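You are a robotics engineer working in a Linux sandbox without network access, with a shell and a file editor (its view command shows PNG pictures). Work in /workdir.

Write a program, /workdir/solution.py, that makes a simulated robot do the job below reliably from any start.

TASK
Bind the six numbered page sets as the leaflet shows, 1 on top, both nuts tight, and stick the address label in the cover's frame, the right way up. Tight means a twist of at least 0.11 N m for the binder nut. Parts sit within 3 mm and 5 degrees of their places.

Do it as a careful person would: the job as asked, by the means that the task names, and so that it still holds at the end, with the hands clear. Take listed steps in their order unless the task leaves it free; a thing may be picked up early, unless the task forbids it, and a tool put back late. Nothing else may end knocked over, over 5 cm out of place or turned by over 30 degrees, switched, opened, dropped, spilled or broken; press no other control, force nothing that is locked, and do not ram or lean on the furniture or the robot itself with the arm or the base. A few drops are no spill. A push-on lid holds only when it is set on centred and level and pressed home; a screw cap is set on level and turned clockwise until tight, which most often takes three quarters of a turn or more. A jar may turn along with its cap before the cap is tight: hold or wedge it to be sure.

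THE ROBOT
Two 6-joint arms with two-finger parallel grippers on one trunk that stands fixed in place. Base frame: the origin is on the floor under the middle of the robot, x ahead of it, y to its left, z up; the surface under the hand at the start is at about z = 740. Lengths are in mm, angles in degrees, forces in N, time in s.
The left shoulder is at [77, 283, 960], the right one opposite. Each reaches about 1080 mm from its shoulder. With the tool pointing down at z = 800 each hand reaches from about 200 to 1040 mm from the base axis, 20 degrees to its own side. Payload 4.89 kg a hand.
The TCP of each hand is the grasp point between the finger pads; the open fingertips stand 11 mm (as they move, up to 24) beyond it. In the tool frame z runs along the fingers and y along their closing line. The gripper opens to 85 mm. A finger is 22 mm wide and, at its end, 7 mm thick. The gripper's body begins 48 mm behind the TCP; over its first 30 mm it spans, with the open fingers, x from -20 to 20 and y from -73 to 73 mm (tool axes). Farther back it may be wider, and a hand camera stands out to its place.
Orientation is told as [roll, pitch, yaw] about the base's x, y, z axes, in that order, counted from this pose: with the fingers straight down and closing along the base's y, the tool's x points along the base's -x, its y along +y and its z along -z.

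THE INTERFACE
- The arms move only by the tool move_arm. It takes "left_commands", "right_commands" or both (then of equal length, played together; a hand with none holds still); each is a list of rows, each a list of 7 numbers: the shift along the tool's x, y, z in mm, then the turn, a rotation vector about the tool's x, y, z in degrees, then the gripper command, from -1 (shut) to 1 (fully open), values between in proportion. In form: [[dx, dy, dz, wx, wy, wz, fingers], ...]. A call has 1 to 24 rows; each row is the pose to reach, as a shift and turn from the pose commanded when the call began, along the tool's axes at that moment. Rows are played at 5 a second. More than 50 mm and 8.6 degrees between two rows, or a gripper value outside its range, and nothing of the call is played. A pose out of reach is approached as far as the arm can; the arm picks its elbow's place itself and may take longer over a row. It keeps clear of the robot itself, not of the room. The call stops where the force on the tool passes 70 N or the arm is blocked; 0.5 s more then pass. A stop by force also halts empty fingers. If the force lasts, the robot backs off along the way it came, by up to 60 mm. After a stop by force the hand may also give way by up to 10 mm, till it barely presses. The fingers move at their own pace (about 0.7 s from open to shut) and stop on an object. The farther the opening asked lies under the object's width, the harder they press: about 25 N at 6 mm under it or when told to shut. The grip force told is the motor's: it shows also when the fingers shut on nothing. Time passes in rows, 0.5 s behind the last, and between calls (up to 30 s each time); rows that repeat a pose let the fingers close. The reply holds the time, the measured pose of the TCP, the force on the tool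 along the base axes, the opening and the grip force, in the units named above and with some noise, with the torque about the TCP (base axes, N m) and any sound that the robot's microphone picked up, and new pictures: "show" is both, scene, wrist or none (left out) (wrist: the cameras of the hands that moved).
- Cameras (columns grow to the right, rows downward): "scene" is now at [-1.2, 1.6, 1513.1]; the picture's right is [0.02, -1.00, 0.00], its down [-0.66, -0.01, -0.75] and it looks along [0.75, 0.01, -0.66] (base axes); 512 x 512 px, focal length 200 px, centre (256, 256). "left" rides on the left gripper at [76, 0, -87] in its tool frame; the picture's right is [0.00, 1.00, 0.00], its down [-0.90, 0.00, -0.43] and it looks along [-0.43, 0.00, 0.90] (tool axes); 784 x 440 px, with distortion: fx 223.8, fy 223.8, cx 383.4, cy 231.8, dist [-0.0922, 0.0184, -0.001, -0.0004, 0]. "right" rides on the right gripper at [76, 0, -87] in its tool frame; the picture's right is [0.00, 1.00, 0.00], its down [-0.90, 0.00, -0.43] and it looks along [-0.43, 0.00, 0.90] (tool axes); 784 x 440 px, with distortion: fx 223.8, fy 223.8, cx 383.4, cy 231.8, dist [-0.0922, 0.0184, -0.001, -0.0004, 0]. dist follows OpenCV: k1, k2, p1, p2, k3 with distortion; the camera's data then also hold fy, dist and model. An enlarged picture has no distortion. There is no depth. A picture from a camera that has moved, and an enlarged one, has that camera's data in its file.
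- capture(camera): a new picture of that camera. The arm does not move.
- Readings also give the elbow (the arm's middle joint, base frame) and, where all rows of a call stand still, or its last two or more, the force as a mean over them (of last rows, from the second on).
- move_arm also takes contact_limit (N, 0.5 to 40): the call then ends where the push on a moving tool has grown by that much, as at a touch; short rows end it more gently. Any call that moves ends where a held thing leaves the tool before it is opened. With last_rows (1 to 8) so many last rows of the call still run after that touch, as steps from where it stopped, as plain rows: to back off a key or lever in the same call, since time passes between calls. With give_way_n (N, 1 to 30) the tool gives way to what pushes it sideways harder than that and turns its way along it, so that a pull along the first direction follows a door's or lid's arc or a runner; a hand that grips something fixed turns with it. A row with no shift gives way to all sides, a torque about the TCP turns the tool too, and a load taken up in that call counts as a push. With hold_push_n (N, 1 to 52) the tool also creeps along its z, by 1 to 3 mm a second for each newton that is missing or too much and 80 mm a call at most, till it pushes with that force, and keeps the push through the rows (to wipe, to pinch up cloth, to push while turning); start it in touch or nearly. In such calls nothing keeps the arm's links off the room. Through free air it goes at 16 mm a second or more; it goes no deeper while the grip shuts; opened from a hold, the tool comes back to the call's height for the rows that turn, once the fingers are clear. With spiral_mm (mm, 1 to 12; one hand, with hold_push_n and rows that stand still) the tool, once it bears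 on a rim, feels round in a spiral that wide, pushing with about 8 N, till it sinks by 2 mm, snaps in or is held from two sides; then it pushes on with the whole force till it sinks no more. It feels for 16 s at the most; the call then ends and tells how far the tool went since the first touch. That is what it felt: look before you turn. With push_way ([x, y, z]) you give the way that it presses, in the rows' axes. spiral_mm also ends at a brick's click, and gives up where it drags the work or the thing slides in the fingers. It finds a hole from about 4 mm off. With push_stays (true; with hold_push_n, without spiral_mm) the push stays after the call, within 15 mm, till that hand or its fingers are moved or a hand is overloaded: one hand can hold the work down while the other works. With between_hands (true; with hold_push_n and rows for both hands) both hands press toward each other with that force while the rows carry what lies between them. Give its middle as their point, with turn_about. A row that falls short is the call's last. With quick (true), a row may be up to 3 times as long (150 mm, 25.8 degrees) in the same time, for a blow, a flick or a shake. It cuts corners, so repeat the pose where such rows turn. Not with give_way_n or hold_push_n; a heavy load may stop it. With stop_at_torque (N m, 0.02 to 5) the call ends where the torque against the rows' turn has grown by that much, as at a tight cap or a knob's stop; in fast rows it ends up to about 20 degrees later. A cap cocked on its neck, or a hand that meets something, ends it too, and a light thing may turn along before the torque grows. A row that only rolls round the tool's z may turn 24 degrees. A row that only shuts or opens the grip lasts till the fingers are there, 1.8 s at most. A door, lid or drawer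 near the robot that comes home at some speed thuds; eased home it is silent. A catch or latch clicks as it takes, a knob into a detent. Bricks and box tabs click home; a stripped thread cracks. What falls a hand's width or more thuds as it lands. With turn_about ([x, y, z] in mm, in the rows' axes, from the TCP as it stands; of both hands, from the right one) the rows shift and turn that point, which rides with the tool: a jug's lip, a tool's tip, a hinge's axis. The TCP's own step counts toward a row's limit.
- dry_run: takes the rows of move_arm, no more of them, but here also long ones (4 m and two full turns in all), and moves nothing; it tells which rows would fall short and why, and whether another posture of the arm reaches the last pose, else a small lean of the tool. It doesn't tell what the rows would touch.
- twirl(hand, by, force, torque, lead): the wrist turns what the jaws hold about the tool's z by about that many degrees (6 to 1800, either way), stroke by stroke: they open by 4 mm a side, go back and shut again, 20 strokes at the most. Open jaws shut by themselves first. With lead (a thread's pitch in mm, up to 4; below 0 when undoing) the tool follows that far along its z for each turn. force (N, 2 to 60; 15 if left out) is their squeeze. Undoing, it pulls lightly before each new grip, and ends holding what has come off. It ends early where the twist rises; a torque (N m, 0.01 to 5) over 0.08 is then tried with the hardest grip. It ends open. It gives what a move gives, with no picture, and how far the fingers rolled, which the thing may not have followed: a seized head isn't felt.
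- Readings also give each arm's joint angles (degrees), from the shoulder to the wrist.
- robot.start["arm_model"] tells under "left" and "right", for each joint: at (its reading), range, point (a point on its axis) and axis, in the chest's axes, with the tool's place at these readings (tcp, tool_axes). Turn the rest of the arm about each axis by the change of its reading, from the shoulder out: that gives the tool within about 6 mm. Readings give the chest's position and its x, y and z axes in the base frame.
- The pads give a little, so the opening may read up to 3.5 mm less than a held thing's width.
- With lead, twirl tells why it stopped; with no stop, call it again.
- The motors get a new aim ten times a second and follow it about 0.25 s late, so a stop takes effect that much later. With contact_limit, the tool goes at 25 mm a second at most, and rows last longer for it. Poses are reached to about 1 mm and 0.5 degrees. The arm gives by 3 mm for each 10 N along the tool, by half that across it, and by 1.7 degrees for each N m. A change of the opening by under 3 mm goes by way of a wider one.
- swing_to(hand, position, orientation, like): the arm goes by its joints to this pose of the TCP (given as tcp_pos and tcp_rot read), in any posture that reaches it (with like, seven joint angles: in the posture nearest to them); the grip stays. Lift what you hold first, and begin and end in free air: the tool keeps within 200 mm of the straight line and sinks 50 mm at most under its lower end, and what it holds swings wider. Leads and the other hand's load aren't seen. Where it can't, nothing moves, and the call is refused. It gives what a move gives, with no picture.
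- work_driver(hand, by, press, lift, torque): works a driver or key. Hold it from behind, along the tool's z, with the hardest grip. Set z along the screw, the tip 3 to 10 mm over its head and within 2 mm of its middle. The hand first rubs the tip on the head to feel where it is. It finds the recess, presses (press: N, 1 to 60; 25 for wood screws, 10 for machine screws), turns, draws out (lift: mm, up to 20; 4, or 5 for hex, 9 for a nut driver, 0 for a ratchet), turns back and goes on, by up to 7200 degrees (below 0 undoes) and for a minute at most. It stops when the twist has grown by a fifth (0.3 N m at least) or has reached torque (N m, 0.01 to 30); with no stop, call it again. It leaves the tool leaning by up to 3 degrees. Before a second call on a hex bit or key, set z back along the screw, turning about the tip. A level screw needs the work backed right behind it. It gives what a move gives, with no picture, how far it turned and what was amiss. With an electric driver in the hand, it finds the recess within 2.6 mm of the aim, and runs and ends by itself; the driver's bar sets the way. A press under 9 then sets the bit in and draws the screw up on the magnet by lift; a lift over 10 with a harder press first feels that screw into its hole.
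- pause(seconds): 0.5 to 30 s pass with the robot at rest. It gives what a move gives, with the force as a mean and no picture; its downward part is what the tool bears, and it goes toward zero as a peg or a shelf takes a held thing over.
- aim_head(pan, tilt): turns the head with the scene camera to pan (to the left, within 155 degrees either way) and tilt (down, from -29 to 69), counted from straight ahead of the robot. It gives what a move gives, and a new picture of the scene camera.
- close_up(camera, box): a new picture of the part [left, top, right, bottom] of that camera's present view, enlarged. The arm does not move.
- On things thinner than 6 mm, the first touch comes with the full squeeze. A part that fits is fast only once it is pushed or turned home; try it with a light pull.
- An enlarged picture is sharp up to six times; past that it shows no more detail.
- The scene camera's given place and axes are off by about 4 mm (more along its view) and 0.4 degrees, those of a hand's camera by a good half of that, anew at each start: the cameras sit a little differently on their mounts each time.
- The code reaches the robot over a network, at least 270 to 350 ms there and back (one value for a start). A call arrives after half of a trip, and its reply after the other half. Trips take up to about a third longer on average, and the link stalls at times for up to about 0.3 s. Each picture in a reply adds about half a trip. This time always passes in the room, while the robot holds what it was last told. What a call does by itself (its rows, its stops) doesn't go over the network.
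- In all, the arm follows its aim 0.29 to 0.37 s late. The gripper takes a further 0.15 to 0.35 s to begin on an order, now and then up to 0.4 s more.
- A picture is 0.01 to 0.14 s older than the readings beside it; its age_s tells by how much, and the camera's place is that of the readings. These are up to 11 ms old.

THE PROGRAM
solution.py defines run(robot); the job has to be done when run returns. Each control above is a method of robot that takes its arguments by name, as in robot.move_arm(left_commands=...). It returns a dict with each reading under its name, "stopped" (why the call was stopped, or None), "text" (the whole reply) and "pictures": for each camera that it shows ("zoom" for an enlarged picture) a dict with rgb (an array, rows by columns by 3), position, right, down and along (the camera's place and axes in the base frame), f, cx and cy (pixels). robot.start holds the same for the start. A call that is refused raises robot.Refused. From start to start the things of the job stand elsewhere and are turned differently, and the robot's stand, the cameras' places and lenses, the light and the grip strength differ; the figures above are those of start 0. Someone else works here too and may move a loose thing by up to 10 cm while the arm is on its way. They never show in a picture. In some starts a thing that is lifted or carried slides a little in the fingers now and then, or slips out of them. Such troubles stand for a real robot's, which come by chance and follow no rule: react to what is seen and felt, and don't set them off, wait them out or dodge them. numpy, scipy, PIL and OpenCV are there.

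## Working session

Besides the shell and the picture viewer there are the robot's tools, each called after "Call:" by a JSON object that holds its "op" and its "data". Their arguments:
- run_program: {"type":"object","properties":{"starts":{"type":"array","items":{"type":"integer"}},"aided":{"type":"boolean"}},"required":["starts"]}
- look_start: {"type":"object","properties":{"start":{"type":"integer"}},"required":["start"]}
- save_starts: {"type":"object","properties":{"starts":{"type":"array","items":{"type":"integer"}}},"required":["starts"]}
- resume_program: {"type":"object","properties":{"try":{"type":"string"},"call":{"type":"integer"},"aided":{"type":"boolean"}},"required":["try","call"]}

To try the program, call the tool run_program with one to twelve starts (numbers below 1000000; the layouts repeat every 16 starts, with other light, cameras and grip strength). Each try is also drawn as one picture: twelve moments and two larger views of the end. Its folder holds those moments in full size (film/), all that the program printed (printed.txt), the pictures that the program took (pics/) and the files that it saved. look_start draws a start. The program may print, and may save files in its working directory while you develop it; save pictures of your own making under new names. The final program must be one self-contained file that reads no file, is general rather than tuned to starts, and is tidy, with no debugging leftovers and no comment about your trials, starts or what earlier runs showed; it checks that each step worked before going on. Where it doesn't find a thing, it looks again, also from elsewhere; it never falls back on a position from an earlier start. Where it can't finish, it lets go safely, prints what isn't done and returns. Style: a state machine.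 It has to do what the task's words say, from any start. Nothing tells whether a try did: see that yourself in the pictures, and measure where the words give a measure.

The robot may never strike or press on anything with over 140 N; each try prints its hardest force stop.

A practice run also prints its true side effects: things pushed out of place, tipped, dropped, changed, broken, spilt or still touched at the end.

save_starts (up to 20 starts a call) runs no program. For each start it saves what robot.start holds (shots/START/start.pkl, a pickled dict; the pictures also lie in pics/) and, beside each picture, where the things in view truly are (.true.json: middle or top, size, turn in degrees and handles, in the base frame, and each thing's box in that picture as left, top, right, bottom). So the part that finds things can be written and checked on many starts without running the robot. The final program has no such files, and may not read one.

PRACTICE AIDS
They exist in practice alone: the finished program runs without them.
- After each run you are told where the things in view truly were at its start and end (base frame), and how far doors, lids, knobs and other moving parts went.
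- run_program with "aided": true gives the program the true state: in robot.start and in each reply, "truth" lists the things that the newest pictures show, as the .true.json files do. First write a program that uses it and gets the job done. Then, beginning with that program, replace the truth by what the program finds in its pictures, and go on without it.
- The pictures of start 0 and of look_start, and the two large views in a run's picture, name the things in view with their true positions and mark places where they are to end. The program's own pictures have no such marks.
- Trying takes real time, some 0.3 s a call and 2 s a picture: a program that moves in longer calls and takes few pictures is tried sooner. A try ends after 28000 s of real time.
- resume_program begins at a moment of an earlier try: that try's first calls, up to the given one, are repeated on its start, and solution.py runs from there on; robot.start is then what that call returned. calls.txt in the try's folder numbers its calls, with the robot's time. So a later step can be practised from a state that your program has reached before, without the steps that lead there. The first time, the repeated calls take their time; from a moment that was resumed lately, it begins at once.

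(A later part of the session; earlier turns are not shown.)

```bash
cd /workdir; sed -n 1,380p src/d_job.py
```

```text
# ---------------------------------------------------------------- the job

# A loose part: how it is found, its sizes, where its holes are and its shape as spheres, both along its x axis.
Kind = namedtuple("Kind", "name shape turns thick width opening holes spheres")
CLAMP_BAR = Kind("clamp bar", BAR, 90, BAR_THICK, BAR_WIDTH, 30.0, (-POST_ASIDE, POST_ASIDE),
                 [(a, 0, 5, 9) for a in range(-66, 67, 22)])
BINDER_NUT = Kind("nut", NUT, 0, NUT_THICK, NUT_WIDTH, 38.0, (0,), [(0, 0, 7, 10)])

# A way to hold a part: the hand, its pose counted from the part, where it takes the part,
# and the heading at which it sets it on the binder.
Grasp = namedtuple("Grasp", "hand grip pick heading")


def nearer_hand(point):
    return min((RIGHT, LEFT), key=lambda hand: norm(point - SHOULDER[hand]))


def spheres_at(pose, kind):
    return np.array([(*pose.at(*sphere[:3]), sphere[3]) for sphere in kind.spheres])


def approach(hand, pose):
    """The corridor along the fingers."""
    return corridor(hand, pose, -pose.R[:, 2])


class Job:
    """The state machine. Each state does one step, checks it and returns the next state."""

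    def __init__(self, robot):
        self.rig = Rig(robot)
        self.posts = None           # midway between the posts' tips, x away from the robot
        self.rack = self.slots = None
        self.print = None           # the shape of the label's print
        self.frame = None           # the frame on the cover
        self.grasp = None           # how the part in hand is held
        self.calibrated = False
        self.sheets_on = 0
        self.bar_on = False
        self.turned = {}            # how far the nut on each side's post has been turned
        self.loose = []             # the sides whose nuts have to be tightened
        self.label_laid = self.label_on = False

    def run(self):
        state, setbacks = self.survey, Counter()
        while state:
            try:
                state = state()
            except Setback as setback:
                print(f"{state.__name__}: {setback}")
                step = tuple(self.undone())
                setbacks[step] += 1
                if state == self.finish:
                    break
                state = self.recover if setbacks[step] < 4 else self.finish
        undone = self.undone()
        print("Not done: " + ", ".join(undone) if undone else "The binder is bound and labelled.")

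    def undone(self):
        steps = [sheet.name for sheet in SHEETS[self.sheets_on:]] + ["clamp bar"] * (not self.bar_on)
        steps += ["nut"] * (2 - len(self.turned)) + ["tightening a nut"] * len(self.loose)
        return steps + ["label"] * (not self.label_on)

    def next_step(self):
        if not self.calibrated:
            return self.survey
        if self.sheets_on < len(SHEETS):
            return self.thread_sheet if self.grasp else self.pick_sheet
        if not self.bar_on:
            return self.set_bar if self.grasp else self.pick_bar
        if self.loose:
            return self.turn_nut
        if len(self.turned) < 2:
            return self.set_nut if self.grasp else self.pick_nut
        if not self.label_laid:
            return self.lay_label if self.grasp else self.peel_label
        return self.finish if self.label_on else self.press_label

    def recover(self):
        """Take stock of what is in hand, draw empty hands back and go on from there."""
        rig = self.rig
        rig.call("pause", seconds=1.0)
        if self.grasp and len(self.turned) < 2 and rig.width(self.grasp.hand) < 0.9:
            print("The part has slipped out of the fingers.")
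            self.grasp = None
        for hand in (LEFT, RIGHT):
            if not (self.grasp and self.grasp.hand == hand):
                rig.withdraw(hand)
            elif rig.pose(hand).p[2] > COVER_TOP:
                rig.move(hand, within_reach(hand, rig.aim[hand].moved(25 * Z)), step=5)
        return self.next_step()

    def finish(self):
        """Set down whatever is still in hand, and put both hands out of the way."""
        rig = self.rig
        if self.grasp:
            rig.lower(self.grasp.hand, rig.pose(self.grasp.hand).p[2] - TABLE, 4, step=5)
        for hand in (LEFT, RIGHT):
            rig.withdraw(hand)
        rig.park(LEFT, RIGHT)
        return None

    # ------------------------------------------------------------ finding things

    def overviews(self):
        """Groups of pictures of the table, with the point each one shows: from the head, then from the hands."""
        rig = self.rig
        rig.park(LEFT, RIGHT)
        points = [vec(860, y, 770) for y in (-500, -150, 200, 500)]
        yield [(rig.look("scene", point, 330), point) for point in points]
        middle = self.posts.p[1] if self.posts else 0.0
        for x, aside in ((980, -30), (900, -330), (700, -150), (900, 300), (700, 200), (780, -560)):
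            point = vec(x, middle + aside, TABLE)
            hand = nearer_hand(point)
            if rig.visit(hand, point, -150, 400, 24):
                yield [(rig.look(hand, point, 260), point)]

    def candidates(self, shape, height, angles, least):
        """Places on the table that look like a shape, the likeliest of each group of pictures first."""
        for group in self.overviews():
            hits = [hit for picture, point in group
                    for hit in find(picture, shape, level(*point[:2], height), (290, 250), angles, 3)]
            for hit in sorted(hits, key=lambda hit: -hit.score)[:4]:
                if hit.score > least:
                    NOTE("candidate", hit.score, hit.pose.p, hit.pose.yaw)
                    yield hit.pose

    def survey(self):
        rig = self.rig
        for hand in (LEFT, RIGHT):
            rig.move(hand, within_reach(hand, rig.aim[hand].at_height(1160)), rig.home(hand))
        rig.aim_head(0, 42)
        binder = next(self.candidates(BINDER, BACK_COVER, span(15, 1), 0.5), None)
        if not binder:
            raise Setback("the binder is not in sight")
        self.set_posts(binder.at_height(POST_RIM) @ level(POST_BEHIND))
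        behind = (binder @ level(220)).at_height(TABLE)
        leaflet = find(rig.look("scene", behind.p, 420), LEAFLET, behind, (120, 220), span(30, 3))[0]
        if leaflet.score > 0.5:
            rig.obstacles["leaflet"] = Box(leaflet.pose @ Pose(vec(60, 0, 128), turn(Y, 20)), vec(15, 215, 145))
        for side in (1, -1):
            around = binder @ level(-100, 310 * side)
            rack = find_rack(rig.look("scene", around.at(100, 0, 80), 300), around, (130, 170))
            if rack:
                self.set_rack(*rack)
                return self.calibrate
        raise Setback("the rack's tabs are not in sight")

    def set_posts(self, posts):
        self.posts = posts
        self.rig.obstacles.update(cradle=block(posts, 29, -90, 122, 808),
                                  stack=block(posts, 14, -154, 107, COVER_TOP + 1, 795),
                                  posts=block(posts, 12, -12, 54, 843))

    def set_rack(self, rack, slots):
        self.rack, self.slots = rack, slots
        full = self.sheets_on < len(SHEETS)
        self.rig.obstacles["rack"] = block(rack, 230, -30, 108 if full else 75, 936 if full else 815)

    def calibrate(self):
        """Learn how each hand's camera sits, and with it the exact places of the posts and the rack."""
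        rig = self.rig
        from_head = self.posts.p
        self.calibrate_camera(LEFT)
        rig.head_shift = rig.head_shift + self.posts.p - from_head
        self.set_rack(self.rack.moved(self.posts.p - from_head), self.slots)
        middle = self.rack.at_height(915).at(3 * SLOT_PITCH, 0, 0)
        rig.travel(LEFT, Pose(middle + self.rack.R @ vec(-170, 0, 165), tool_axes(self.rack.yaw, 10, 0)))
        rack = find_rack(rig.look(LEFT, middle, 130), self.rack, (45, 45))
        if not rack or rack[1] != self.slots:
            raise Setback("the head and the hand read the tabs differently")
        self.set_rack(*rack)
        self.calibrate_camera(RIGHT)
        self.calibrated = True
        return self.pick_sheet

    def calibrate_camera(self, hand):
        rig = self.rig
        rig.mount[hand] = level()
        sightings = []
        for view in ((90, 165, 15), (-90, 165, 15), WATCHING):
            if not rig.visit(hand, self.posts.p, *view):
                raise Setback("the posts are out of reach")
            picture = rig.look(hand, self.posts.p, 55 if sightings else 70)
            tips = find_post_tips(picture, self.posts, 12 if sightings else 25)
            if not tips:
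                raise Setback("the posts are not in sight")
            sightings.append((picture.camera, tips))
            self.set_posts(pair_pose(*tips, Z))
        rig.mount[hand], posts = fit_mount(sightings, self.posts)
        self.set_posts(posts)

    def follow_posts(self, picture):
        """The binder has some play in its cradle, so the posts are measured anew for each part."""
        tips = find_post_tips(picture, self.posts, 6)
        NOTE("posts", tips and pair_pose(*tips, Z).p - self.posts.p, tips and norm(tips[1] - tips[0]))
        if tips and abs(norm(tips[1] - tips[0]) - 2 * POST_ASIDE) < 1.5:
            self.set_posts(pair_pose(*tips, Z))

    # ------------------------------------------------------------ page sets and cover

    def over_posts(self, height, behind=0.0):
        """A sheet's pose with its holes at a height over the posts and its held edge raised."""
        return self.posts.at_height(height) @ Pose(behind * X, turn(Y, 13))

    def watch_posts(self):
        """Have the right hand look down on the posts."""
        rig = self.rig
        view = rig.viewpoint(RIGHT, self.posts.p, *WATCHING)
        if norm(view.p - rig.pose(RIGHT).p) > 25:
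            rig.travel(RIGHT, view)

    def pick_sheet(self):
        rig = self.rig
        self.watch_posts()
        slot = self.slots[self.sheets_on]
        top = (self.rack @ level(slot * SLOT_PITCH - 2)).at_height(FIRST_SLOT_TOP + slot * SLOT_RISE)
        standing = top @ Pose((HOLE_INSET - SHEET_DEPTH) * Z, turn(Y, 90))

        def lifted(shift, lean):
            foot = standing.at(HOLE_INSET, 0, 0) + top.R @ shift
            return Pose(foot, top.R @ turn(Y, 90 - lean)) @ level(-HOLE_INSET)

        for aslant in (0, 10, 20, 30):
            axes = turn(X, -aslant) @ tool_axes(0, 0, 90)
            pick = top @ Pose(-18.5 * Z - FINGERTIP * axes[:, 2], axes)
            if reachable(LEFT, lifted(20 * Z, 1.5) @ standing.inverse() @ pick, 8):
                break
        hovers = [top @ Pose(shift, turn(Y, -lean)) @ top.inverse() @ pick
                  for shift, lean in ((vec(-30, 0, 95), 18), (vec(0, 0, 42), 6))]
        rig.opening[LEFT] = 18.0
        rig.travel(LEFT, within_reach(LEFT, hovers[0]))
        rig.move(LEFT, hovers[1])
        if rig.touch(LEFT, pick, 8, step=15) is not None:
            raise Setback("the fingers met something over the rack")
        if not 0.9 < rig.fingers(LEFT, 0) < 4.5:
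            raise Setback("no sheet is between the fingers")
        self.grasp = Grasp(LEFT, standing.inverse() @ rig.pose(LEFT), pick, self.posts.yaw)
        ways = [lifted(vec(*shift), lean) for shift, lean in (
            ((0, 0, 20), 1.5), ((0, 0, 44), 4), ((6, 0, 80), 10), ((5, 0, 125), 25), ((0, 0, 185), 45))]
        ways += [self.posts.at_height(height) @ Pose(vec(x, y, 0), turn(Y, slope))
                 for x, y, height, slope in ((-175, 200, 970, 25), (-175, 60, 950, 14), (-130, 0, 875, 13))]
        ways.append(self.over_posts(857, -34))
        rig.move(LEFT, *[within_reach(LEFT, way @ self.grasp.grip) for way in ways])
        return self.thread_sheet

    def measure_sheet(self):
        """Hold the sheet just short of the posts, and see where both are. Returns the grip."""
        rig = self.rig
        hover = self.over_posts(855, -34) @ self.grasp.grip
        if norm(hover.p - rig.pose(LEFT).p) > 8:
            rig.move(LEFT, rig.aim[LEFT].at_height(hover.p[2]), hover, step=10)
        face = rig.pose(LEFT) @ self.grasp.grip.inverse() @ level(z=SHEET_THICK / 2)
        picture = rig.look(RIGHT, (face.p + self.posts.p) / 2, 65)
        self.follow_posts(picture)
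        holes = find_holes(picture, face @ level(4), 16, 10, range(-3, 22, 3))
        if not holes:
            raise Setback("the sheet's holes are not in sight")
        NOTE("holes", holes.p - face.p, holes.yaw - face.yaw)
        self.grasp = self.grasp._replace(grip=(holes @ level(z=-SHEET_THICK / 2)).inverse() @ rig.pose(LEFT))
        return self.grasp.grip

    def thread_sheet(self):
        rig = self.rig
        self.watch_posts()
        for offset in ((0, 0), (0, 0), (-1.3, 0), (1.3, 0), (0, 1.3), (0, -1.3)):
            grip = self.measure_sheet()
            rig.move(LEFT, self.over_posts(846, -22) @ grip, self.over_posts(844, -12) @ grip)
            rig.settle(LEFT, self.over_posts(840.5) @ level(*offset) @ grip, grip.inverse().p)
            free = rig.torque(LEFT, rig.pose(LEFT).p)
            rig.shift(LEFT, -14 * Z, step=3, rest=2)
            if abs((rig.torque(LEFT, rig.pose(LEFT).p) - free) @ self.posts.R[:, 1]) < 0.15:
                break
        else:
            raise Setback("the holes do not go over the posts")
        low = self.over_posts(BACK_COVER + self.sheets_on * SHEET_THICK + 2.5)
        rig.shift(LEFT, (low.p[2] - 826.5) * Z, step=4)
        rig.fingers(LEFT, 10)
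        self.grasp = None
        clear = low @ level(-50) @ grip
        rig.move(LEFT, clear, step=10)
        raised = self.posts.R @ turn(Y, 15) @ self.posts.R.T @ clear.R
        rig.move(LEFT, Pose(clear.p + self.posts.R @ vec(-90, 60, 100), raised))
        return self.check_sheet

    def check_sheet(self):
        sheet = SHEETS[self.sheets_on]
        height = BACK_COVER + (self.sheets_on + 1) * SHEET_THICK
        place = (self.posts @ level(HOLE_INSET - SHEET_DEPTH / 2)).at_height(height)
        picture = self.rig.look(RIGHT, place.p, 125)
        hit = find(picture, lying(sheet), place, 15, span(6, 1))[0]
        NOTE("sheet", sheet.name, hit.score, hit.pose.p - place.p, hit.pose.yaw - place.yaw)
        if hit.score < 0.35 or norm(hit.pose.p - place.p) > 5:
            raise Setback(f"{sheet.name} does not lie in its place")
        self.follow_posts(picture)
        self.sheets_on += 1
        self.set_rack(self.rack, self.slots)
        return self.next_step()

    # ------------------------------------------------------------ picking loose parts

    def labels(self):
        """Places where the label may lie on its feeder, each taken as an obstacle in its turn."""
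        for label in self.candidates(LABEL, LABEL_ON_FEEDER, span(60, 3), 0.6):
            self.set_feeder(label)
            yield label

    def set_feeder(self, label):
        self.rig.obstacles.update(feeder=block(label, 112, -14, 62, LABEL_ON_FEEDER), label=Box(label, vec(36, 52, 2)))

    def measure(self, kind, hand, guess, reach):
        """The exact pose of a part that lies within reach of a guess, or None."""
        picture = self.rig.look(hand, guess.p, kind.shape.half[0] / 2 + reach + 10)
        top = guess.at_height(TABLE + kind.thick)
        rough = find(picture, kind.shape, top.moved(-2 * Z), reach, span(kind.turns, 3))[0]
        top = rough.pose.at_height(top.p[2])
        if kind is BINDER_NUT:
            hole = find(picture, NUT_HOLE, top, 6)[0]
            exact = hole.pose if hole.score > 0.45 else None
            NOTE("hole", hole.score)
        else:
            holes = find_holes(picture, top @ level(yaw=-90), 14, 5)
            exact = holes and holes @ level(yaw=90)
        NOTE(kind.name, rough.score, rough.pose.p, exact and exact.p, exact and exact.yaw)
        return exact.at_height(TABLE) if exact and rough.score > 1.0 else None

    def locate(self, kind):
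        """Search the table for a part, and make sure of it with a close look."""
        for guess in self.candidates(kind.shape, TABLE + 0.7 * kind.thick, span(kind.turns, 3), 1.22):
            hand = nearer_hand(guess.p)
            for view in ((-150, 220, 27), (0, 220, 9)):
                part = self.rig.visit(hand, guess.p, *view) and self.measure(kind, hand, guess, 45)
                if part:
                    return part
        raise Setback(f"the {kind.name} is not to be found")

    def side(self):
        """The side, left being positive, of the post whose nut is being worked on."""
        return self.loose[0] if self.loose else 1 if self.turned else -1

    def seat(self, kind, heading):
        """Where the bar or the next nut is to be set on."""
        if kind is CLAMP_BAR:
            return level(*self.posts.p[:2], COVER_TOP, heading)
        return level(*self.posts.at(0, POST_ASIDE * self.side(), 0)[:2], NUT_START, heading)

    def can_reach(self, hand, pose):
        """Whether the arm gets to a pose with its forearm clear of the table."""
        x, _, z = posture(hand, pose)[2]
        return reachable(hand, pose) and (z > TABLE + 80 or x < self.posts.p[0] - TABLE_EDGE - 80)

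    def pinches(self, kind, part):
        """Ways to pinch a part, the handiest first: the hand, the grip, the part's pose and headings to set it on."""
        if kind is CLAMP_BAR:
            for tilt, hand, end in itertools.product((15, 5, 25, 35), (RIGHT, LEFT), (0, 180)):
                yield hand, pinch(tilt, 180), part @ level(yaw=end), self.posts.yaw + vec(90, -90)
            return
        choices = itertools.product((RIGHT, LEFT), (0, 10, 18, 25, 32, 40, 48, 56), (0, 180), span(165, 15))
        for hand, tilt, spin, aside in sorted(
                choices, key=lambda c: c[1] + abs(c[3]) / 10 + c[2] / 40 + 12 * (c[0] == LEFT)):
            yield (hand, pinch(tilt, spin), level(*part.p, outward(hand, part.p) + aside),
                   outward(hand, self.seat(kind, 0).p) + vec(0, -25, 25))

    def plan_pick(self, kind, part):
        """The first pinch that the arm reaches with room to spare, else the roomiest; or None."""
        rig = self.rig
        best, best_room = None, 5.0
        for hand, grip, lying_at, headings in self.pinches(kind, part):
            ways = approach(hand, lying_at @ grip)
            headings = [heading for heading in headings
                        if all(reachable(hand, (self.seat(kind, heading) @ grip).moved(rise * Z)) for rise in (0, 28))]
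            if (headings and all(self.can_reach(hand, way) for way in ways[:2])
                    and all(rig.in_sight(ways[2], part.at(hole, 0, kind.thick)) for hole in kind.holes)):
                rows = [ways[0], *route(hand, ways[0], ways[1:], 15)]
                room = min(rig.room(rows, kind.opening), rig.room(rows, 0, spheres_at(grip.inverse(), kind)) + 5)
                if room > best_room:
                    best, best_room = Grasp(hand, grip, ways[0], headings[0]), room
            if best_room > 10:
                break
        return best
```

```bash
cd /workdir; sed -n 381,740p src/d_job.py; cat src/z_dev.py
```

```text
    def drag_paths(self, kind, part):
        """Shifts that slide a part into the open: back from the binder, along it, then any way."""
        spheres, boxes = spheres_at(level(), kind) * (1, 1, 1, 0.8), self.rig.obstacles.values()
        paths = [np.cumsum([0 * X, back * X, aside * Y, length * turn(Z, angle) @ X], axis=0)
                 for back, aside, length, angle in itertools.product(
                     (0, 55), span(320, 64), (70, 110, 150), range(0, 360, 20))]
        paths.sort(key=lambda path: np.linalg.norm(np.diff(path, axis=0), axis=1).sum()
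                   + 10 * max(880, norm((part.p + path[-1] - SHOULDER[RIGHT])[:2])))
        least = min(5, clearance([part], spheres, boxes) - 1)
        for path in paths:
            places = [part.moved(shift) for shift in polyline(path)]
            if (spheres_at(places[-1], kind)[:, 0].min() > self.posts.p[0] - TABLE_EDGE + 35
                    and clearance(places[-1:], spheres, boxes) > 20 and clearance(places, spheres, boxes) > least):
                yield path

    def presses(self, kind, part, least):
        """The hands and poses that can put shut fingertips on top of a part."""
        spots = sorted((0.94 * sphere[0] for sphere in kind.spheres), key=abs)
        for tilt, along, hand, aside, spin in itertools.product(
                range(12, 62, 8), spots, (RIGHT, LEFT), (0, -25, 25, -55, 55, -85, 85), (90, 180)):
            point = part.at(along, 0, kind.thick)
            press = pressing(point, tool_axes(outward(hand, point) + aside, tilt, spin))
            if self.can_reach(hand, press) and self.rig.room(approach(hand, press), 0) > least:
                yield hand, press

    def plan_drag(self, kind, part):
        """The hand, its pose on the part, and shifts that bring the part within reach or at least nearer."""
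        paths = list(self.drag_paths(kind, part))
        enough = [path for path in paths[:30] if self.plan_pick(kind, part.moved(path[-1]))]
        for least in (8, 1):
            presses = list(self.presses(kind, part, least))
            for path, (hand, press) in itertools.product(enough + paths, presses):
                if all(self.can_reach(hand, press.moved(shift)) for shift in path):
                    rows = [press.moved(shift) for shift in polyline([*path, path[-1] + 40 * Z])]
                    if self.rig.room(rows, 0) > least:
                        return hand, press, path[1:]
        raise Setback(f"the {kind.name} is out of reach")

    def drag(self, kind, part):
        """Slide a part that cannot be pinched where it lies, with the fingertips on top of it."""
        rig = self.rig
        hand, press, shifts = self.plan_drag(kind, part)
        NOTE("drag", hand, press.p, shifts)
        ways = approach(hand, press)
        rig.park(other(hand))
        rig.opening[hand] = 0.0
        rig.travel(hand, ways[4])
        rig.move(hand, ways[3], ways[2], ways[1], press.moved(7 * Z))
        if rig.touch(hand, press.moved(-5 * Z), 3) is None:
            raise Setback(f"the {kind.name} is not under the fingertips")
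        rig.wipe(hand, [rig.aim[hand].moved(shift) for shift in shifts], 6)
        rig.move(hand, within_reach(hand, rig.aim[hand].moved(40 * Z)))

    def pick_part(self, kind):
        rig = self.rig
        if not next(self.labels(), None):
            raise Setback("the label feeder is not in sight")
        for _ in range(4):
            part = self.locate(kind)
            grasp = self.plan_pick(kind, part)
            if grasp:
                break
            self.drag(kind, part)
        else:
            raise Setback(f"the {kind.name} is still out of reach")
        hand, ways = grasp.hand, approach(grasp.hand, grasp.pick)
        rig.park(other(hand))
        rig.opening[hand] = kind.opening
        rig.travel(hand, ways[4])
        rig.move(hand, ways[3], ways[2])
        part = grasp.pick @ grasp.grip.inverse()
        seen = self.measure(kind, hand, part, 25)
        if not seen or norm(seen.p - part.p) > 8 or norm(turn_vector(part.R.T @ seen.R)) > 8:
            raise Setback(f"the {kind.name} has been moved")
        ways = approach(hand, seen @ grasp.grip)
        rig.move(hand, ways[1])
        if (rig.touch(hand, ways[0], 6, step=5) or 0) > 3:
            raise Setback("the fingers came down on something")
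        if abs(rig.fingers(hand, 0) - kind.width + 0.8) > 2.5:
            raise Setback(f"the {kind.name} is not between the fingers")
        too_high = (rig.pose(hand) @ grasp.grip.inverse()).p[2] - TABLE
        self.grasp = grasp._replace(grip=grasp.grip.moved(too_high * Z), pick=ways[0])
        rig.move(hand, *ways[1:], step=30)

    def set_on(self, kind, goal, depth):
        """Lower the part in hand over the post tips until it has sunk by a depth, and let go of it."""
        rig = self.rig
        hand, grip = self.grasp[:2]

        def sunk():
            NOTE("sunk", POST_TOP - (rig.pose(hand) @ grip.inverse()).p[2], (rig.pose(hand) @ grip.inverse()).p - goal.p)
            return POST_TOP - (rig.pose(hand) @ grip.inverse()).p[2]

        hover = goal.at_height(POST_TOP + 4) @ grip
        rig.move(hand, hover.moved(5 * Z))
        rig.settle(hand, hover, grip.inverse().p)
        rig.lower(hand, depth + 8, 4, step=2)
        if sunk() < 1.8:
            rig.feel_for_hole(hand)
        if sunk() < depth - 1.2:
            rig.move(hand, hover.moved(5 * Z))
            raise Setback(f"the {kind.name} does not go over the post")
        rig.fingers(hand, kind.opening)
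        self.grasp = None
        rig.move(hand, *corridor(hand, rig.aim[hand])[1:3])

    # ------------------------------------------------------------ clamp bar

    def pick_bar(self):
        self.pick_part(CLAMP_BAR)
        return self.set_bar

    def set_bar(self):
        rig = self.rig
        hand, grip, _, heading = self.grasp
        beside = (self.seat(CLAMP_BAR, heading) @ grip).moved(self.posts.R @ vec(-60, 0, 26))
        rig.travel(hand, corridor(hand, beside)[2], spheres_at(grip.inverse(), CLAMP_BAR))
        rig.move(hand, beside)
        face = rig.pose(hand) @ grip.inverse() @ level(z=BAR_THICK, yaw=-90)
        holes = find_holes(rig.look(hand, face.p, 55), face, 14, 2)
        if not holes:
            raise Setback("the bar's holes are not in sight")
        NOTE("bar in hand", face.inverse().at(*holes.p), holes.yaw - face.yaw)
        self.grasp = self.grasp._replace(grip=(holes @ level(z=-BAR_THICK, yaw=90)).inverse() @ rig.pose(hand))
        seat = self.seat(CLAMP_BAR, self.posts.yaw + 90 * np.sign(math.sin(math.radians(heading - self.posts.yaw))))
        self.set_on(CLAMP_BAR, seat, POST_TOP - COVER_TOP - 1.5)
        top = seat.moved(BAR_THICK * Z)
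        picture = rig.look(hand, top.p, 75)
        hit = find(picture, BAR_ON_COVER, top, 10, span(4, 1))[0]
        NOTE("bar on", hit.score, hit.pose.p - top.p, hit.pose.yaw - top.yaw)
        if hit.score < 0.5 or norm(hit.pose.p - top.p) > 6:
            raise Setback("the bar does not lie on the cover")
        self.follow_posts(picture)
        self.bar_on = True
        return self.pick_nut

    # ------------------------------------------------------------ nuts

    def pick_nut(self):
        self.pick_part(BINDER_NUT)
        return self.set_nut

    def gauge_nut(self):
        """Touch the cover with the nut, to learn how deep it sits in the fingers. Returns the grip."""
        rig = self.rig
        hand, grip, _, heading = self.grasp
        ways = corridor(hand, self.seat(BINDER_NUT, heading).at_height(COVER_TOP).moved(-45 * X) @ grip)
        rig.travel(hand, ways[3], spheres_at(grip.inverse(), BINDER_NUT))
        rig.move(hand, ways[2], ways[1], ways[0].moved(10 * Z))
        if rig.lower(hand, 18, 3, step=2) is None:
            raise Setback("the nut does not meet the cover")
        NOTE("gauge", rig.pose(hand).p[2] - ways[0].p[2])
        grip = grip.moved((rig.pose(hand).p[2] - ways[0].p[2]) * Z)
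        rig.move(hand, ways[0].moved(34 * Z))
        return grip

    def set_nut(self):
        rig = self.rig
        hand, _, _, heading = self.grasp
        grip = self.gauge_nut()
        rig.move(hand, (self.seat(BINDER_NUT, heading) @ grip).moved(20 * Z))
        top = rig.pose(hand) @ grip.inverse() @ level(z=NUT_THICK)
        hole = find(rig.look(hand, top.p, 25), NUT_HOLE, top, 8)[0]
        NOTE("nut in hand", hole.score, top.inverse().at(*hole.pose.p))
        if hole.score < 0.3:
            raise Setback("the nut's hole is not in sight")
        self.grasp = self.grasp._replace(grip=grip.moved(-top.inverse().at(*hole.pose.p)))
        self.set_on(BINDER_NUT, self.seat(BINDER_NUT, heading), POST_TOP - NUT_START)
        self.follow_nut(hand, NUT_START)
        self.loose = [self.side()]
        self.turned[self.side()] = 0.0
        return self.turn_nut

    def follow_nut(self, hand, height):
        """See that the nut sits on its post at this height, and where the post now is."""
        top = self.seat(BINDER_NUT, 0).at_height(height + NUT_THICK)
        hole = find(self.rig.look(hand, top.p, 25), NUT_HOLE, top, 6)[0]
        NOTE("nut on post", hole.score, hole.pose.p - top.p)
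        if hole.score < 0.3:
            raise Setback("the nut is not on its post")
        self.set_posts(self.posts.moved(hole.pose.p - top.p))

    def plan_strokes(self, post):
        """The hand, its grip and the headings between which it can turn the nut."""
        hands = sorted((RIGHT, LEFT), key=lambda hand: norm(self.rig.pose(hand).p - post))
        for tilt, hand in itertools.product((0, 8, 14, 20, 26, 32), hands):
            middle, grip = outward(hand, post), pinch(tilt, 0)
            for half in (120, 90, 60):
                poses = [level(*post[:2], NUT_START, middle + aside) @ grip for aside in span(half, 15)]
                if (all(reachable(hand, pose, 8) for pose in poses)
                        and self.rig.room([pose.moved(20 * Z) for pose in poses], BINDER_NUT.opening) > 8):
                    return hand, grip, middle + half, middle - half
        raise Setback("no hand can turn the nut")

    def turn_nut(self):
        """Turn a nut stroke by stroke until it is tight. If it went far, the other one has to be tried again."""
        rig, side = self.rig, self.side()
        post, seated, before = self.seat(BINDER_NUT, 0).p, COVER_TOP + BAR_THICK, self.turned[side]
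        hand, grip, first, last = self.plan_strokes(post)
        middle = (first + last) / 2

        def holding(heading):
            sunk = THREAD_PITCH * (self.turned[side] + first - heading) / 360
            return level(*post[:2], max(seated, NUT_START - sunk), heading) @ grip

        def arc(start, end, pitch):
            return [holding(angle) for angle in np.linspace(start, end, math.ceil(abs(end - start) / pitch) + 1)[1:]]

        def stroke(slack):
            """Grip the nut and turn it, slowly once it resists. Returns the heading reached and the twist there."""
            if abs(rig.fingers(hand, 0) - NUT_WIDTH + 0.8) > 3:
                raise Setback("the nut is not between the fingers")
            heading, twist = first, 0.0
            while heading > last + 5 and twist < TIGHT:
                if slack >= 3:
                    if not rig.play(hand, route(hand, rig.aim[hand], arc(heading, last, 8)), stop_at_torque=0.13):
                        return last, 0.0
                    heading, slack = middle + (level(yaw=-middle) @ rig.pose(hand) @ grip.inverse()).yaw, 0
                heading -= 5
                rig.move(hand, holding(heading), rest=2)
                twist = rig.twist(hand, post)
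                NOTE("creep", side, self.turned[side] + first - heading, twist)
                slack = slack + 1 if twist < TIGHT / 4 else 0
            return heading, twist

        rig.park(other(hand))
        rig.opening[hand] = BINDER_NUT.opening
        ways = corridor(hand, holding(first))
        rig.travel(hand, ways[2])
        rig.move(hand, ways[1])
        rig.move(hand, ways[0], step=8, rest=3)
        twist = TIGHT if before else 0.0
        while True:
            heading, twist = stroke(slack=0 if twist > TIGHT / 4 else 3)
            rig.fingers(hand, BINDER_NUT.opening)
            self.turned[side] += first - heading
            if twist >= TIGHT:
                break
            if self.turned[side] > 10 * 360:
                raise Setback("the nut turns without getting tight")
            rig.follow(hand, arc(heading, first, 22) + [holding(first)] * 3, quick=True)
        rig.move(hand, *corridor(hand, rig.aim[hand])[1:3])
        self.follow_nut(hand, seated)
        self.loose = [-side] if -side in self.turned and self.turned[side] - before > 12 else []
        return self.next_step()

    # ------------------------------------------------------------ label

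    def fingertips(self, *point):
        """The left hand's pose with its shut fingertips at a point over the frame."""
        for tilt in range(12, 45, 3):
            axes = tool_axes(outward(LEFT, self.frame.p), tilt, -90)
            if reachable(LEFT, Pose(self.frame.at(30, -42, 20) - FINGERTIP * axes[:, 2], axes), 8):
                break
        return pressing(self.frame.at(*point), axes)

    def watch_frame(self):
        """Have the left hand look down on the cover, and measure the frame. Returns the picture."""
        rig = self.rig
        guess = (self.posts @ level(-FRAME_AHEAD)).at_height(COVER_TOP)
        rig.opening[LEFT] = 85.0
        rig.travel(LEFT, rig.viewpoint(LEFT, guess.p, -150, 215, 18))
        picture = rig.look(LEFT, guess.p, 70)
        frame = find(picture, FRAME, guess, 10, span(4, 0.5))[0]
        NOTE("frame", frame.score, frame.pose.p - guess.p, frame.pose.yaw - guess.yaw)
        if frame.score < 0.4:
            raise Setback("the frame is not in sight")
        self.frame = frame.pose
        return picture

    def locate_label(self):
        """Search for the label, make sure of it with a close look and learn its print."""
        rig = self.rig
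        for guess in self.labels():
            if rig.visit(RIGHT, guess.p, 90, 210, 15):
                rough = find(rig.look(RIGHT, guess.p, 130), LABEL, guess, 110, span(45, 3))[0]
                picture = rig.look(RIGHT, rough.pose.p, 70)
                exact = find(picture, LABEL_EDGES, rough.pose, 8, span(5, 0.5))[0]
                NOTE("label", rough.score, exact.score, exact.pose.p, exact.pose.yaw)
                if rough.score > 0.55 and exact.score > 0.35:
                    self.set_feeder(exact.pose)
                    self.print = printed(picture, exact.pose)
                    return exact.pose
        raise Setback("the label is not to be found")

    def peel_label(self):
        rig = self.rig
        label, grip = self.locate_label(), label_grip(67)
        rig.opening[RIGHT] = 24.0
        rig.travel(RIGHT, label @ level(-70, 0, 90) @ grip)
        rig.move(RIGHT, label @ level(-55, 0, 45) @ grip)
        again = find(rig.look(RIGHT, label.p, 60), self.print, label, 10, span(4, 1))[0]
        NOTE("label again", again.score, again.pose.p - label.p, again.pose.yaw - label.yaw)
        if again.score < 0.45 or norm(again.pose.p - label.p) > 7:
            raise Setback("the feeder has been moved")
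        rig.move(RIGHT, label @ level(-45) @ grip)
        if rig.touch(RIGHT, label @ grip, 5, step=5) is not None:
            raise Setback("the fingers met something at the feeder")
        rig.fingers(RIGHT, 0)
        self.grasp = Grasp(RIGHT, label_grip(72), label @ grip, self.posts.yaw)
        peeling = [label @ Pose(vec(0, -10, rise), turn(X, -roll)) @ level(0, 10) @ grip
                   for roll, rise in ((4, 0), (8, 0), (12, 0), (14, 2), (14, 5), (14, 10), (12, 20), (0, 70))]
        rig.move(RIGHT, *peeling, step=5)
        return self.lay_label

    def lay_label(self):
        """Lay the label's free end in the frame, pin it with the other hand and draw the fingers out."""
        rig = self.rig
        self.watch_frame()
        frame, grip = self.frame, self.grasp.grip
        wanted = frame @ level(-0.4, 1.0, 1.5)
        aim = wanted @ level(z=8.5)
        rig.move(RIGHT, aim @ level(-70, -60, 60) @ grip, aim @ level(z=36) @ grip)
        for _ in range(5):
            rig.move(RIGHT, aim @ grip, step=6)
            label = find(rig.look(LEFT, frame.p, 70), self.print, wanted, 22, span(15, 0.5))[0]
            NOTE("print", label.score, frame.inverse().at(*label.pose.p), label.pose.yaw - frame.yaw)
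            if label.score < 0.45:
                self.grasp = None
                raise Setback("the label is not in the fingers")
            if norm(label.pose.p - wanted.p) < 1.0 and abs(label.pose.yaw - wanted.yaw) < 1.6:
                break
            aim = wanted @ label.pose.inverse() @ aim
        rig.opening[LEFT] = 0.0
        rig.move(LEFT, within_reach(LEFT, self.fingertips(0, 35, 70)), self.fingertips(0, 20, 16))
        if rig.lower(LEFT, 22, 3) is None:
            raise Setback("the fingertips do not meet the label")
        rig.play(LEFT, [rig.aim[LEFT]] * 6, hold_push_n=10, push_stays=True)
        rig.fingers(RIGHT, 5)
        self.grasp, self.label_laid = None, True
        rig.shift(RIGHT, frame.R @ vec(-11, -26, 0), step=3)
        rig.move(RIGHT, rig.aim[RIGHT] @ level(z=-50), (rig.aim[RIGHT] @ level(z=-100)).moved(vec(0, -100, 60)))
        return self.press_label

    def press_label(self):
        rig = self.rig
        rig.opening[LEFT] = 0.0
        for aside in (20, 0, -20, -39, 39):
            rig.move(LEFT, rig.aim[LEFT].moved(8 * Z), *[self.fingertips(-24, aside, z) for z in (8, 1)], step=15)
            rig.wipe(LEFT, [self.fingertips(27, aside, 0)], 6)
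        rig.move(LEFT, rig.aim[LEFT].moved(15 * Z), within_reach(LEFT, self.fingertips(0, 35, 70)))
        return self.inspect

    def inspect(self):
        picture = self.watch_frame()
        label = find(picture, self.print, self.frame.moved(0.3 * Z), 10, span(8, 0.5))[0]
        NOTE("end", label.score, self.frame.inverse().at(*label.pose.p), label.pose.yaw - self.frame.yaw)
        if label.score < 0.45 or norm(label.pose.p - self.frame.p) > 3 or abs(label.pose.yaw - self.frame.yaw) > 5:
            raise Setback("the label does not lie in the middle of the frame")
        self.label_on = True
        return self.finish


def run(robot):
    Job(robot).run()


# ---- dev tail
import pickle, traceback, base64
np.set_printoptions(precision=2, suppress=True, linewidth=200)
LOG = open('log.txt', 'w')
NCALL = [0]
def NOTE(*a):
    print('   #', *[round(v, 3) if isinstance(v, float) else v for v in a], file=LOG, flush=True)
_call = Rig.call
def call(self, control, **kw):
    r = _call(self, control, **kw)
    NCALL[0] += 1
    if r.get('time', 0) > 1700: raise SystemExit('too long')
    hs = [h for h in (LEFT, RIGHT) if h + '_commands' in kw]
    if hs:
        h = hs[0]
        print(NCALL[0], r['time'], h[0], len(kw[h + '_commands']), r[h + '_tcp_pos'], r[h + '_tcp_rot'], 'F', r[h + '_contact_force'], 'T', r[h + '_ft_torque'], 'w', r[h + '_width'], r[h + '_finger_force'],
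              (r['stopped'] or '')[:110], *[l for l in r['text'].split('\n') if 'sound' in l.lower() or 'microphone' in l.lower()], file=LOG, flush=True)
    else:
        print(NCALL[0], r.get('time'), control, kw.get('camera', ''), *([r[kw['camera'] + k] for k in ('_tcp_pos', '_tcp_rot')] if kw.get('camera', 'scene') != 'scene' else []), file=LOG, flush=True)
    for t in self.now.pop('truth', []) if self.now is not self.robot.start else []:
        TRUTH[t['name'], t['centre'][2] > 825] = t
        key = (t['name'], tuple(t['centre']), t['yaw'], t['tilt'])
        if key not in SEEN:
            SEEN.add(key); print('      T', *key, t['foot_top_z'], file=LOG, flush=True)
    return r
SEEN = set()
TRUTH = {}
Rig.call = call
def wrap(name):
    f = getattr(Job, name)
    def g(self):
        print('==', name, 'after call', NCALL[0], file=LOG, flush=True)
        d = {k: v for k, v in self.__dict__.items() if k not in ('rig', 'print')}
        r = {k: v for k, v in self.rig.__dict__.items() if k not in ('robot', 'now', 'lens')}
        r['lens'] = {c: {k: (v if k != 'rgb' else v.shape) for k, v in l.items()} for c, l in self.rig.lens.items()}
        with np.printoptions(precision=6, threshold=99999, linewidth=99999):
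            print(NCALL[0], repr((name, d, r)).replace('\n', ' '), file=open('states.txt', 'a'))
        try:
            return f(self)
        except Setback as e:
            print('!! SETBACK', name, e, file=LOG, flush=True); raise
    g.__name__ = name
    setattr(Job, name, g)
for n in STATES if 'STATES' in globals() else 'recover finish survey calibrate pick_sheet thread_sheet check_sheet find_feeder pick_bar set_bar pick_nut set_nut turn_nut peel_label lay_label press_label inspect'.split():
    if hasattr(Job, n): wrap(n)
array = np.array
float32 = np.float32
RESUME = None
def run(robot):
    if RESUME:
        robot.start = {**robot.pause(seconds=0.5), 'pictures': {}}
    job = Job(robot)
    if RESUME:
        NCALL[0], (name, d, r) = RESUME
        NCALL[0] += 1
        for l in r['lens'].values(): l['rgb'] = np.zeros(l['rgb'], np.uint8)
        job.__dict__.update(d); job.rig.__dict__.update(r)
        job.survey = getattr(job, name)
    job.run()
```

```bash
cd /workdir; cat src/b_vision.py
```

```text
# ---------------------------------------------------------------- pictures

class Picture:
    """An undistorted picture as white-balanced log colours, with its camera's pose."""

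    def __init__(self, data, camera, usual):
        self.camera = camera
        self.focal, self.centre = data["f"], vec(data["cx"], data["cy"])
        colours = log_colours(data)
        cast = (usual[2] - usual[0]) / 2
        self.colours = colours - np.float32([-cast, 0, cast]) - table_colour(colours, usual).mean()

    def flat(self, plane, a, b):
        """The colours at the points a, b of a plane, and whether the picture shows them."""
        points = plane.p + a[..., None] * plane.R[:, 0] + b[..., None] * plane.R[:, 1]
        local = (points - self.camera.p) @ self.camera.R
        pixels = self.centre - 0.5 + self.focal * local[..., :2] / local[..., 2:].clip(1)
        shown = ((pixels >= 0) & (pixels < self.colours.shape[1::-1])).all(axis=-1)
        colours = cv2.remap(self.colours, pixels.clip(-9, 9999).astype(np.float32), None,
                            cv2.INTER_LINEAR, borderMode=cv2.BORDER_REPLICATE)
        return colours, shown

    def ray(self, point, origin, normal):
        """Where the line of sight through a point meets another plane."""
        way = point - self.camera.p
        return self.camera.p + way * ((origin - self.camera.p) @ normal) / (way @ normal)


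def log_colours(data):
    return np.log(data["rgb"].astype(np.float32) + 10)


def table_like(colours):
    green = colours[..., 1] - (colours[..., 0] + colours[..., 2]) / 2
    return ((green - 0.06) / 0.1).clip(0, 1)


def table_colour(colours, usual=np.float32([4.2, 4.4, 4.2])):
    """The colour of the dark green table in a picture, or the usual one if too little of it shows."""
    table = colours[(table_like(colours) > 0.9) & (colours[..., 1] < usual[1] + 0.35)]
    return np.median(table, axis=0) if len(table) > 500 else usual


def untinted(colours):
    return ((0.35 - np.abs(colours[..., 2] - colours[..., 0])) / 0.2).clip(0, 1)


def pale_on_table(colours, res):
    table = table_like(colours)
    return (1 - table) * untinted(colours) * (colours[..., 0] / 0.35).clip(0, 1) - table


def grey_on_table(colours, res):
    table = table_like(colours)
    return (1 - table) * untinted(colours) - table


def bright(colours, res):
    return (colours[..., 0] / 0.5 - 0.3).clip(0, 1)


def blue_on_orange(colours, res):
    return (colours[..., 2] - colours[..., 0]).clip(-0.5, 0.4)


def redness(colours, res):
    return colours[..., 0]


def spots(colours, res):
    """How much each point differs from the surface around it."""
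    coded = (colours * 70 + 128).clip(0, 255).astype(np.uint8)
    around = (cv2.medianBlur(coded, int(7.5 / res) * 2 + 1) - np.float32(127.5)) / 70
    return np.linalg.norm(cv2.GaussianBlur(colours, (0, 0), 1) - around, axis=-1).clip(0, 0.4) / 0.4


def edges(colours, res):
    """The direction of the edges, as the cosine and sine of twice its angle; shadows count less."""
    tints = cv2.GaussianBlur(colours - 0.85 * colours.mean(axis=-1, keepdims=True), (0, 0), 1.3)
    along_b, along_a = np.gradient(tints, res, axis=(0, 1))
    doubled = ((along_a + 1j * along_b) ** 2).sum(axis=-1)
    strength = cv2.GaussianBlur((along_a ** 2 + along_b ** 2).sum(axis=-1), (0, 0), 0.7 / res)
    return np.dstack([doubled.real, doubled.imag]) / (strength[..., None] + 0.001)


def likeness(colours, colour):
    red = colours[..., 0] - colours[..., 1] - colour[0]
    blue = colours[..., 2] - colours[..., 1] - colour[1]
    bright = colours.mean(axis=-1) - colour[2]
    return np.exp(-(red ** 2 + blue ** 2) / 0.03 - bright ** 2 / 0.5)


def rim(distance, width):
    """Weights that compare a band inside an outline with a band outside it."""
    return -distance * np.exp(-distance ** 2 / (2 * width ** 2))


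def rectangle(a, b, half_a, half_b):
    return np.maximum(np.abs(a) - half_a, np.abs(b) - half_b)


def island(distance, shore):
    """Weights that compare all of a thing with the ground around it, leaving out its sides."""
    return (distance < 0) - 1.0 * ((distance > shore) & (distance < shore + 10))


def leaflet_foot(a, b):
    return rim(rectangle(a - 100, b, 100, 210), 12) * (a < 60)


def frame_line(a, b):
    off = rectangle(a, b, 39.4, 56.4) / 1.2
    return (1 - off ** 2) * np.exp(-off ** 2 / 2)


# What to look for: a feature of the colours, weights over the thing's outline,
# half the size of that pattern, and the size of a cell.
Shape = namedtuple("Shape", "feature weights half res")
BINDER = Shape(blue_on_orange, lambda a, b: rim(rectangle(a, b, 76, 107), 5), (90, 120), 3.0)
LEAFLET = Shape(pale_on_table, leaflet_foot, (60, 240), 6.0)
BAR = Shape(pale_on_table, lambda a, b: island(rectangle(a, b, 73, 8), 8), (92, 27), 2.0)
NUT = Shape(grey_on_table, lambda a, b: island(np.hypot(a, b) - 11, 7), (29, 29), 2.0)
BAR_ON_COVER = Shape(redness, lambda a, b: rim(rectangle(a, b, 75, 9), 1.5), (80, 14), 0.7)
LABEL = Shape(bright, lambda a, b: island(rectangle(a, b, 33, 49), 3), (47, 63), 3.0)
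LABEL_EDGES = Shape(redness, lambda a, b: rim(rectangle(a, b, 34, 50), 1.0), (37, 53), 0.4)
FRAME = Shape(redness, frame_line, (44, 61), 0.4)
HOLE_PAIR = Shape(spots, lambda a, b: rim(np.hypot(a, np.abs(b) - POST_ASIDE) - 3.4, 1.0), (7, 47), 0.5)
HOLE = Shape(spots, lambda a, b: rim(np.hypot(a, b) - 3.4, 0.35), (8, 8), 0.15)
NUT_HOLE = Shape(spots, lambda a, b: rim(np.hypot(a, b) - 3.0, 0.4), (8, 8), 0.15)

Hit = namedtuple("Hit", "score pose")


def lying(sheet):
    """The shape of a sheet that lies flat, and so in brighter light than in the rack."""
    return Shape(lambda colours, res: likeness(colours, np.add(sheet.colour, (0, 0, 0.3))),
                 lambda a, b: rim(rectangle(a, b, SHEET_DEPTH / 2, 105.5), 2.5), (82, 113), 1.0)


def printed(picture, label):
    """The shape of the print on the label's far left part, as a picture shows it."""
    def weights(a, b):
        ink = picture.flat(label, a, b)[0][..., 0]
        part = rectangle(a - 14, b - 20, 19, 29) < 0
        return (ink - ink[part].mean()) * part

    return Shape(redness, weights, (36, 52), 0.4)


def grid(half, res):
    return np.meshgrid(*[np.arange(-n, n + 1) * res for n in np.ceil(np.array(half) / res)])


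def summit(scores):
    """The highest cell of a map, to a fraction of a cell, counted from the map's middle."""
    row, column = np.unravel_index(scores.argmax(), scores.shape)
    place = []
    for line, k in ((scores[row], column), (scores[:, column], row)):
        bend = line[k - 1] - 2 * line[k] + line[k + 1] if 0 < k < len(line) - 1 else 0
        place.append(k - (len(line) - 1) / 2 + ((line[k - 1] - line[k + 1]) / (2 * bend) if bend else 0))
    return vec(*place), (row, column)


def find(picture, shape, plane, reach, angles=(0,), count=1):
    """The best places for a shape that lies in a plane, within reach of the plane's origin."""
    half = np.max([np.abs(turn(Z, angle)[:2, :2]) @ shape.half for angle in angles], axis=0)
    colours, shown = picture.flat(plane, *grid(half + reach, shape.res))
    feature = shape.feature(colours, shape.res).astype(np.float32)
    feature[~shown] = np.median(feature)
    a, b = grid(half, shape.res)
    maps = []
    for angle in np.radians(angles):
        cos, sin = math.cos(angle), math.sin(angle)
        weights = shape.weights(a * cos + b * sin, b * cos - a * sin)
        weights /= np.where(weights > 0, weights.clip(0).sum(), (-weights).clip(0).sum())
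        maps.append(cv2.matchTemplate(feature, weights.astype(np.float32), cv2.TM_CCORR))
    best, which = np.max(maps, axis=0), np.argmax(maps, axis=0)
    hits = []
    for _ in range(count):
        place, cell = summit(best)
        hits.append(Hit(float(best[cell]), plane @ level(*place * shape.res, 0, angles[which[cell]])))
        cv2.circle(best, (int(cell[1]), int(cell[0])), int(min(shape.half) / shape.res), -1.0, -1)
    return hits


def span(limit, step):
    return np.arange(-limit, limit + step / 2, step)


def pair_pose(first, second, normal):
    """The pose midway between two holes or posts, with y from the first to the second."""
    along = (second - first) / norm(second - first)
    return Pose((first + second) / 2, np.column_stack([np.cross(along, normal), along, normal]))


def find_holes(picture, plane, reach, turned, sags=(0,)):
    """The pose of a part's two holes, which may sag below a plane, or None. Their spacing tells their distance."""
    hits = [find(picture, HOLE_PAIR, plane @ level(z=-sag), reach, span(turned, 1))[0] for sag in sags]
    rough = max(hits, key=lambda hit: hit.score).pose
    holes = [find(picture, HOLE, rough @ level(0, side * POST_ASIDE), 3.5)[0] for side in (-1, 1)]
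    scale = 2 * POST_ASIDE / norm(holes[1].pose.p - holes[0].pose.p)
    if min(hole.score for hole in holes) > 0.25 and abs(scale - 1) < 0.07:
        eye = picture.camera.p
        return pair_pose(*[eye + scale * (hole.pose.p - eye) for hole in holes], plane.R[:, 2])
    return None


def tip_outline(picture, tip, width):
    """Weights for the edges of a post's upper end, as the camera sees it."""
    foot = complex(*tip.inverse().at(*picture.ray(tip.p - 6 * Z, tip.p, Z))[:2])

    def weights(a, b):
        share = ((a + 1j * b) / foot).real.clip(0, 1)
        off_axis = a + 1j * b - share * foot
        doubled = np.exp(2j * np.angle(off_axis) - (abs(off_axis) - 2.5) ** 2 / (2 * width ** 2)) * (share < 1)
        return np.dstack([doubled.real, doubled.imag])

    return weights


def find_post_tips(picture, posts, reach):
    """The tips of the right and the left post, or None."""
    right, left = (tip_outline(picture, posts @ level(0, side * POST_ASIDE), 0.5) for side in (-1, 1))
    pair = Shape(edges, lambda a, b: right(a, b + POST_ASIDE) + left(a, b - POST_ASIDE), (8, 48), 0.3)
    rough = find(picture, pair, posts, reach, span(reach / 8, 0.5))[0].pose
    guesses = [rough @ level(0, side * POST_ASIDE) for side in (-1, 1)]
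    tips = [find(picture, Shape(edges, tip_outline(picture, guess, 0.15), (7, 7), 0.15), guess, max(2, reach / 4))[0]
            for guess in guesses]
    NOTE("tips", tips[0].score, tips[1].score)
    if min(tip.score for tip in tips) > 1.4 and abs(norm(tips[1].pose.p - tips[0].pose.p) - 2 * POST_ASIDE) < 5:
        return [tip.pose.p for tip in tips]
    return None


def find_rack(picture, around, reach):
    """The pose of the rack's first slot and the slot of each sheet, read from the tabs; or None."""
    res = 2.0
    a, b = grid(reach, res)

    def evidence(sheet, slot):
        tab = sheet.tab_aside is not None
        height = FIRST_SLOT_TOP + slot * SLOT_RISE + (TAB_HEIGHT / 2 if tab else -6)
        plane = around.at_height(height) @ level(slot * SLOT_PITCH, sheet.tab_aside if tab else 0)
        colours, shown = picture.flat(plane, a, b)
        match = np.float32(likeness(colours, sheet.colour) * shown)
        return cv2.GaussianBlur(match, (0, 0), 4, sigmaY=5, borderType=cv2.BORDER_CONSTANT)

    maps = np.array([[evidence(sheet, slot) for slot in range(len(SHEETS))] for sheet in SHEETS])
    _, (row, column) = summit(np.log(maps.max(axis=1) + 0.02).sum(axis=0))
    scores = maps[:, :, row, column]
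    slots = [int(slot) for slot in scores[:-1].argmax(axis=1)]
    slots += [slot for slot in range(len(SHEETS)) if slot not in slots]
    if len(slots) != len(SHEETS) or scores[range(len(SHEETS)), slots].min() < 0.12:
        return None
    near = np.hypot(a - a[row, column], b - b[row, column]) < 12
    model = np.array([(slot * SLOT_PITCH, sheet.tab_aside) for sheet, slot in zip(SHEETS[:-1], slots)])
    seen = model + [summit(maps[k, slot] * near)[0] * res for k, slot in enumerate(slots[:-1])]
    fit = least_squares(lambda v: (model @ turn(Z, v[2])[:2, :2].T + v[:2] - seen).ravel(),
                        [a[row, column], b[row, column], 0], loss="soft_l1").x
    return around @ level(fit[0], fit[1], 0, fit[2]), slots


def fit_mount(sightings, posts):
    """A hand camera's offset on its mount and the posts' pose, from views of the posts' tips."""
    def unpack(v):
        return Pose(v[:3], turn(v[3:6], 1)), posts @ level(v[6], v[7], 0, v[8])

    def misfit(v):
        mount, true_posts = unpack(v)
        errors = []
        for camera, tips in sightings:
            true_camera = camera @ mount
            for side, tip in zip((-1, 1), tips):
                way = true_camera.R @ camera.R.T @ (tip - camera.p)
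                seen = true_camera.p + way * (POST_RIM - true_camera.p[2]) / way[2]
                errors += list((seen - true_posts.at(0, side * POST_ASIDE, 0))[:2] / 0.15)
        return np.r_[errors, v[:3] / 2, v[3:6] / 0.25]

    fit = least_squares(misfit, np.zeros(9))
    if np.abs(fit.fun[:-6]).max() > 7:
        raise Setback("the views of the posts disagree")
    return unpack(fit.x)
```

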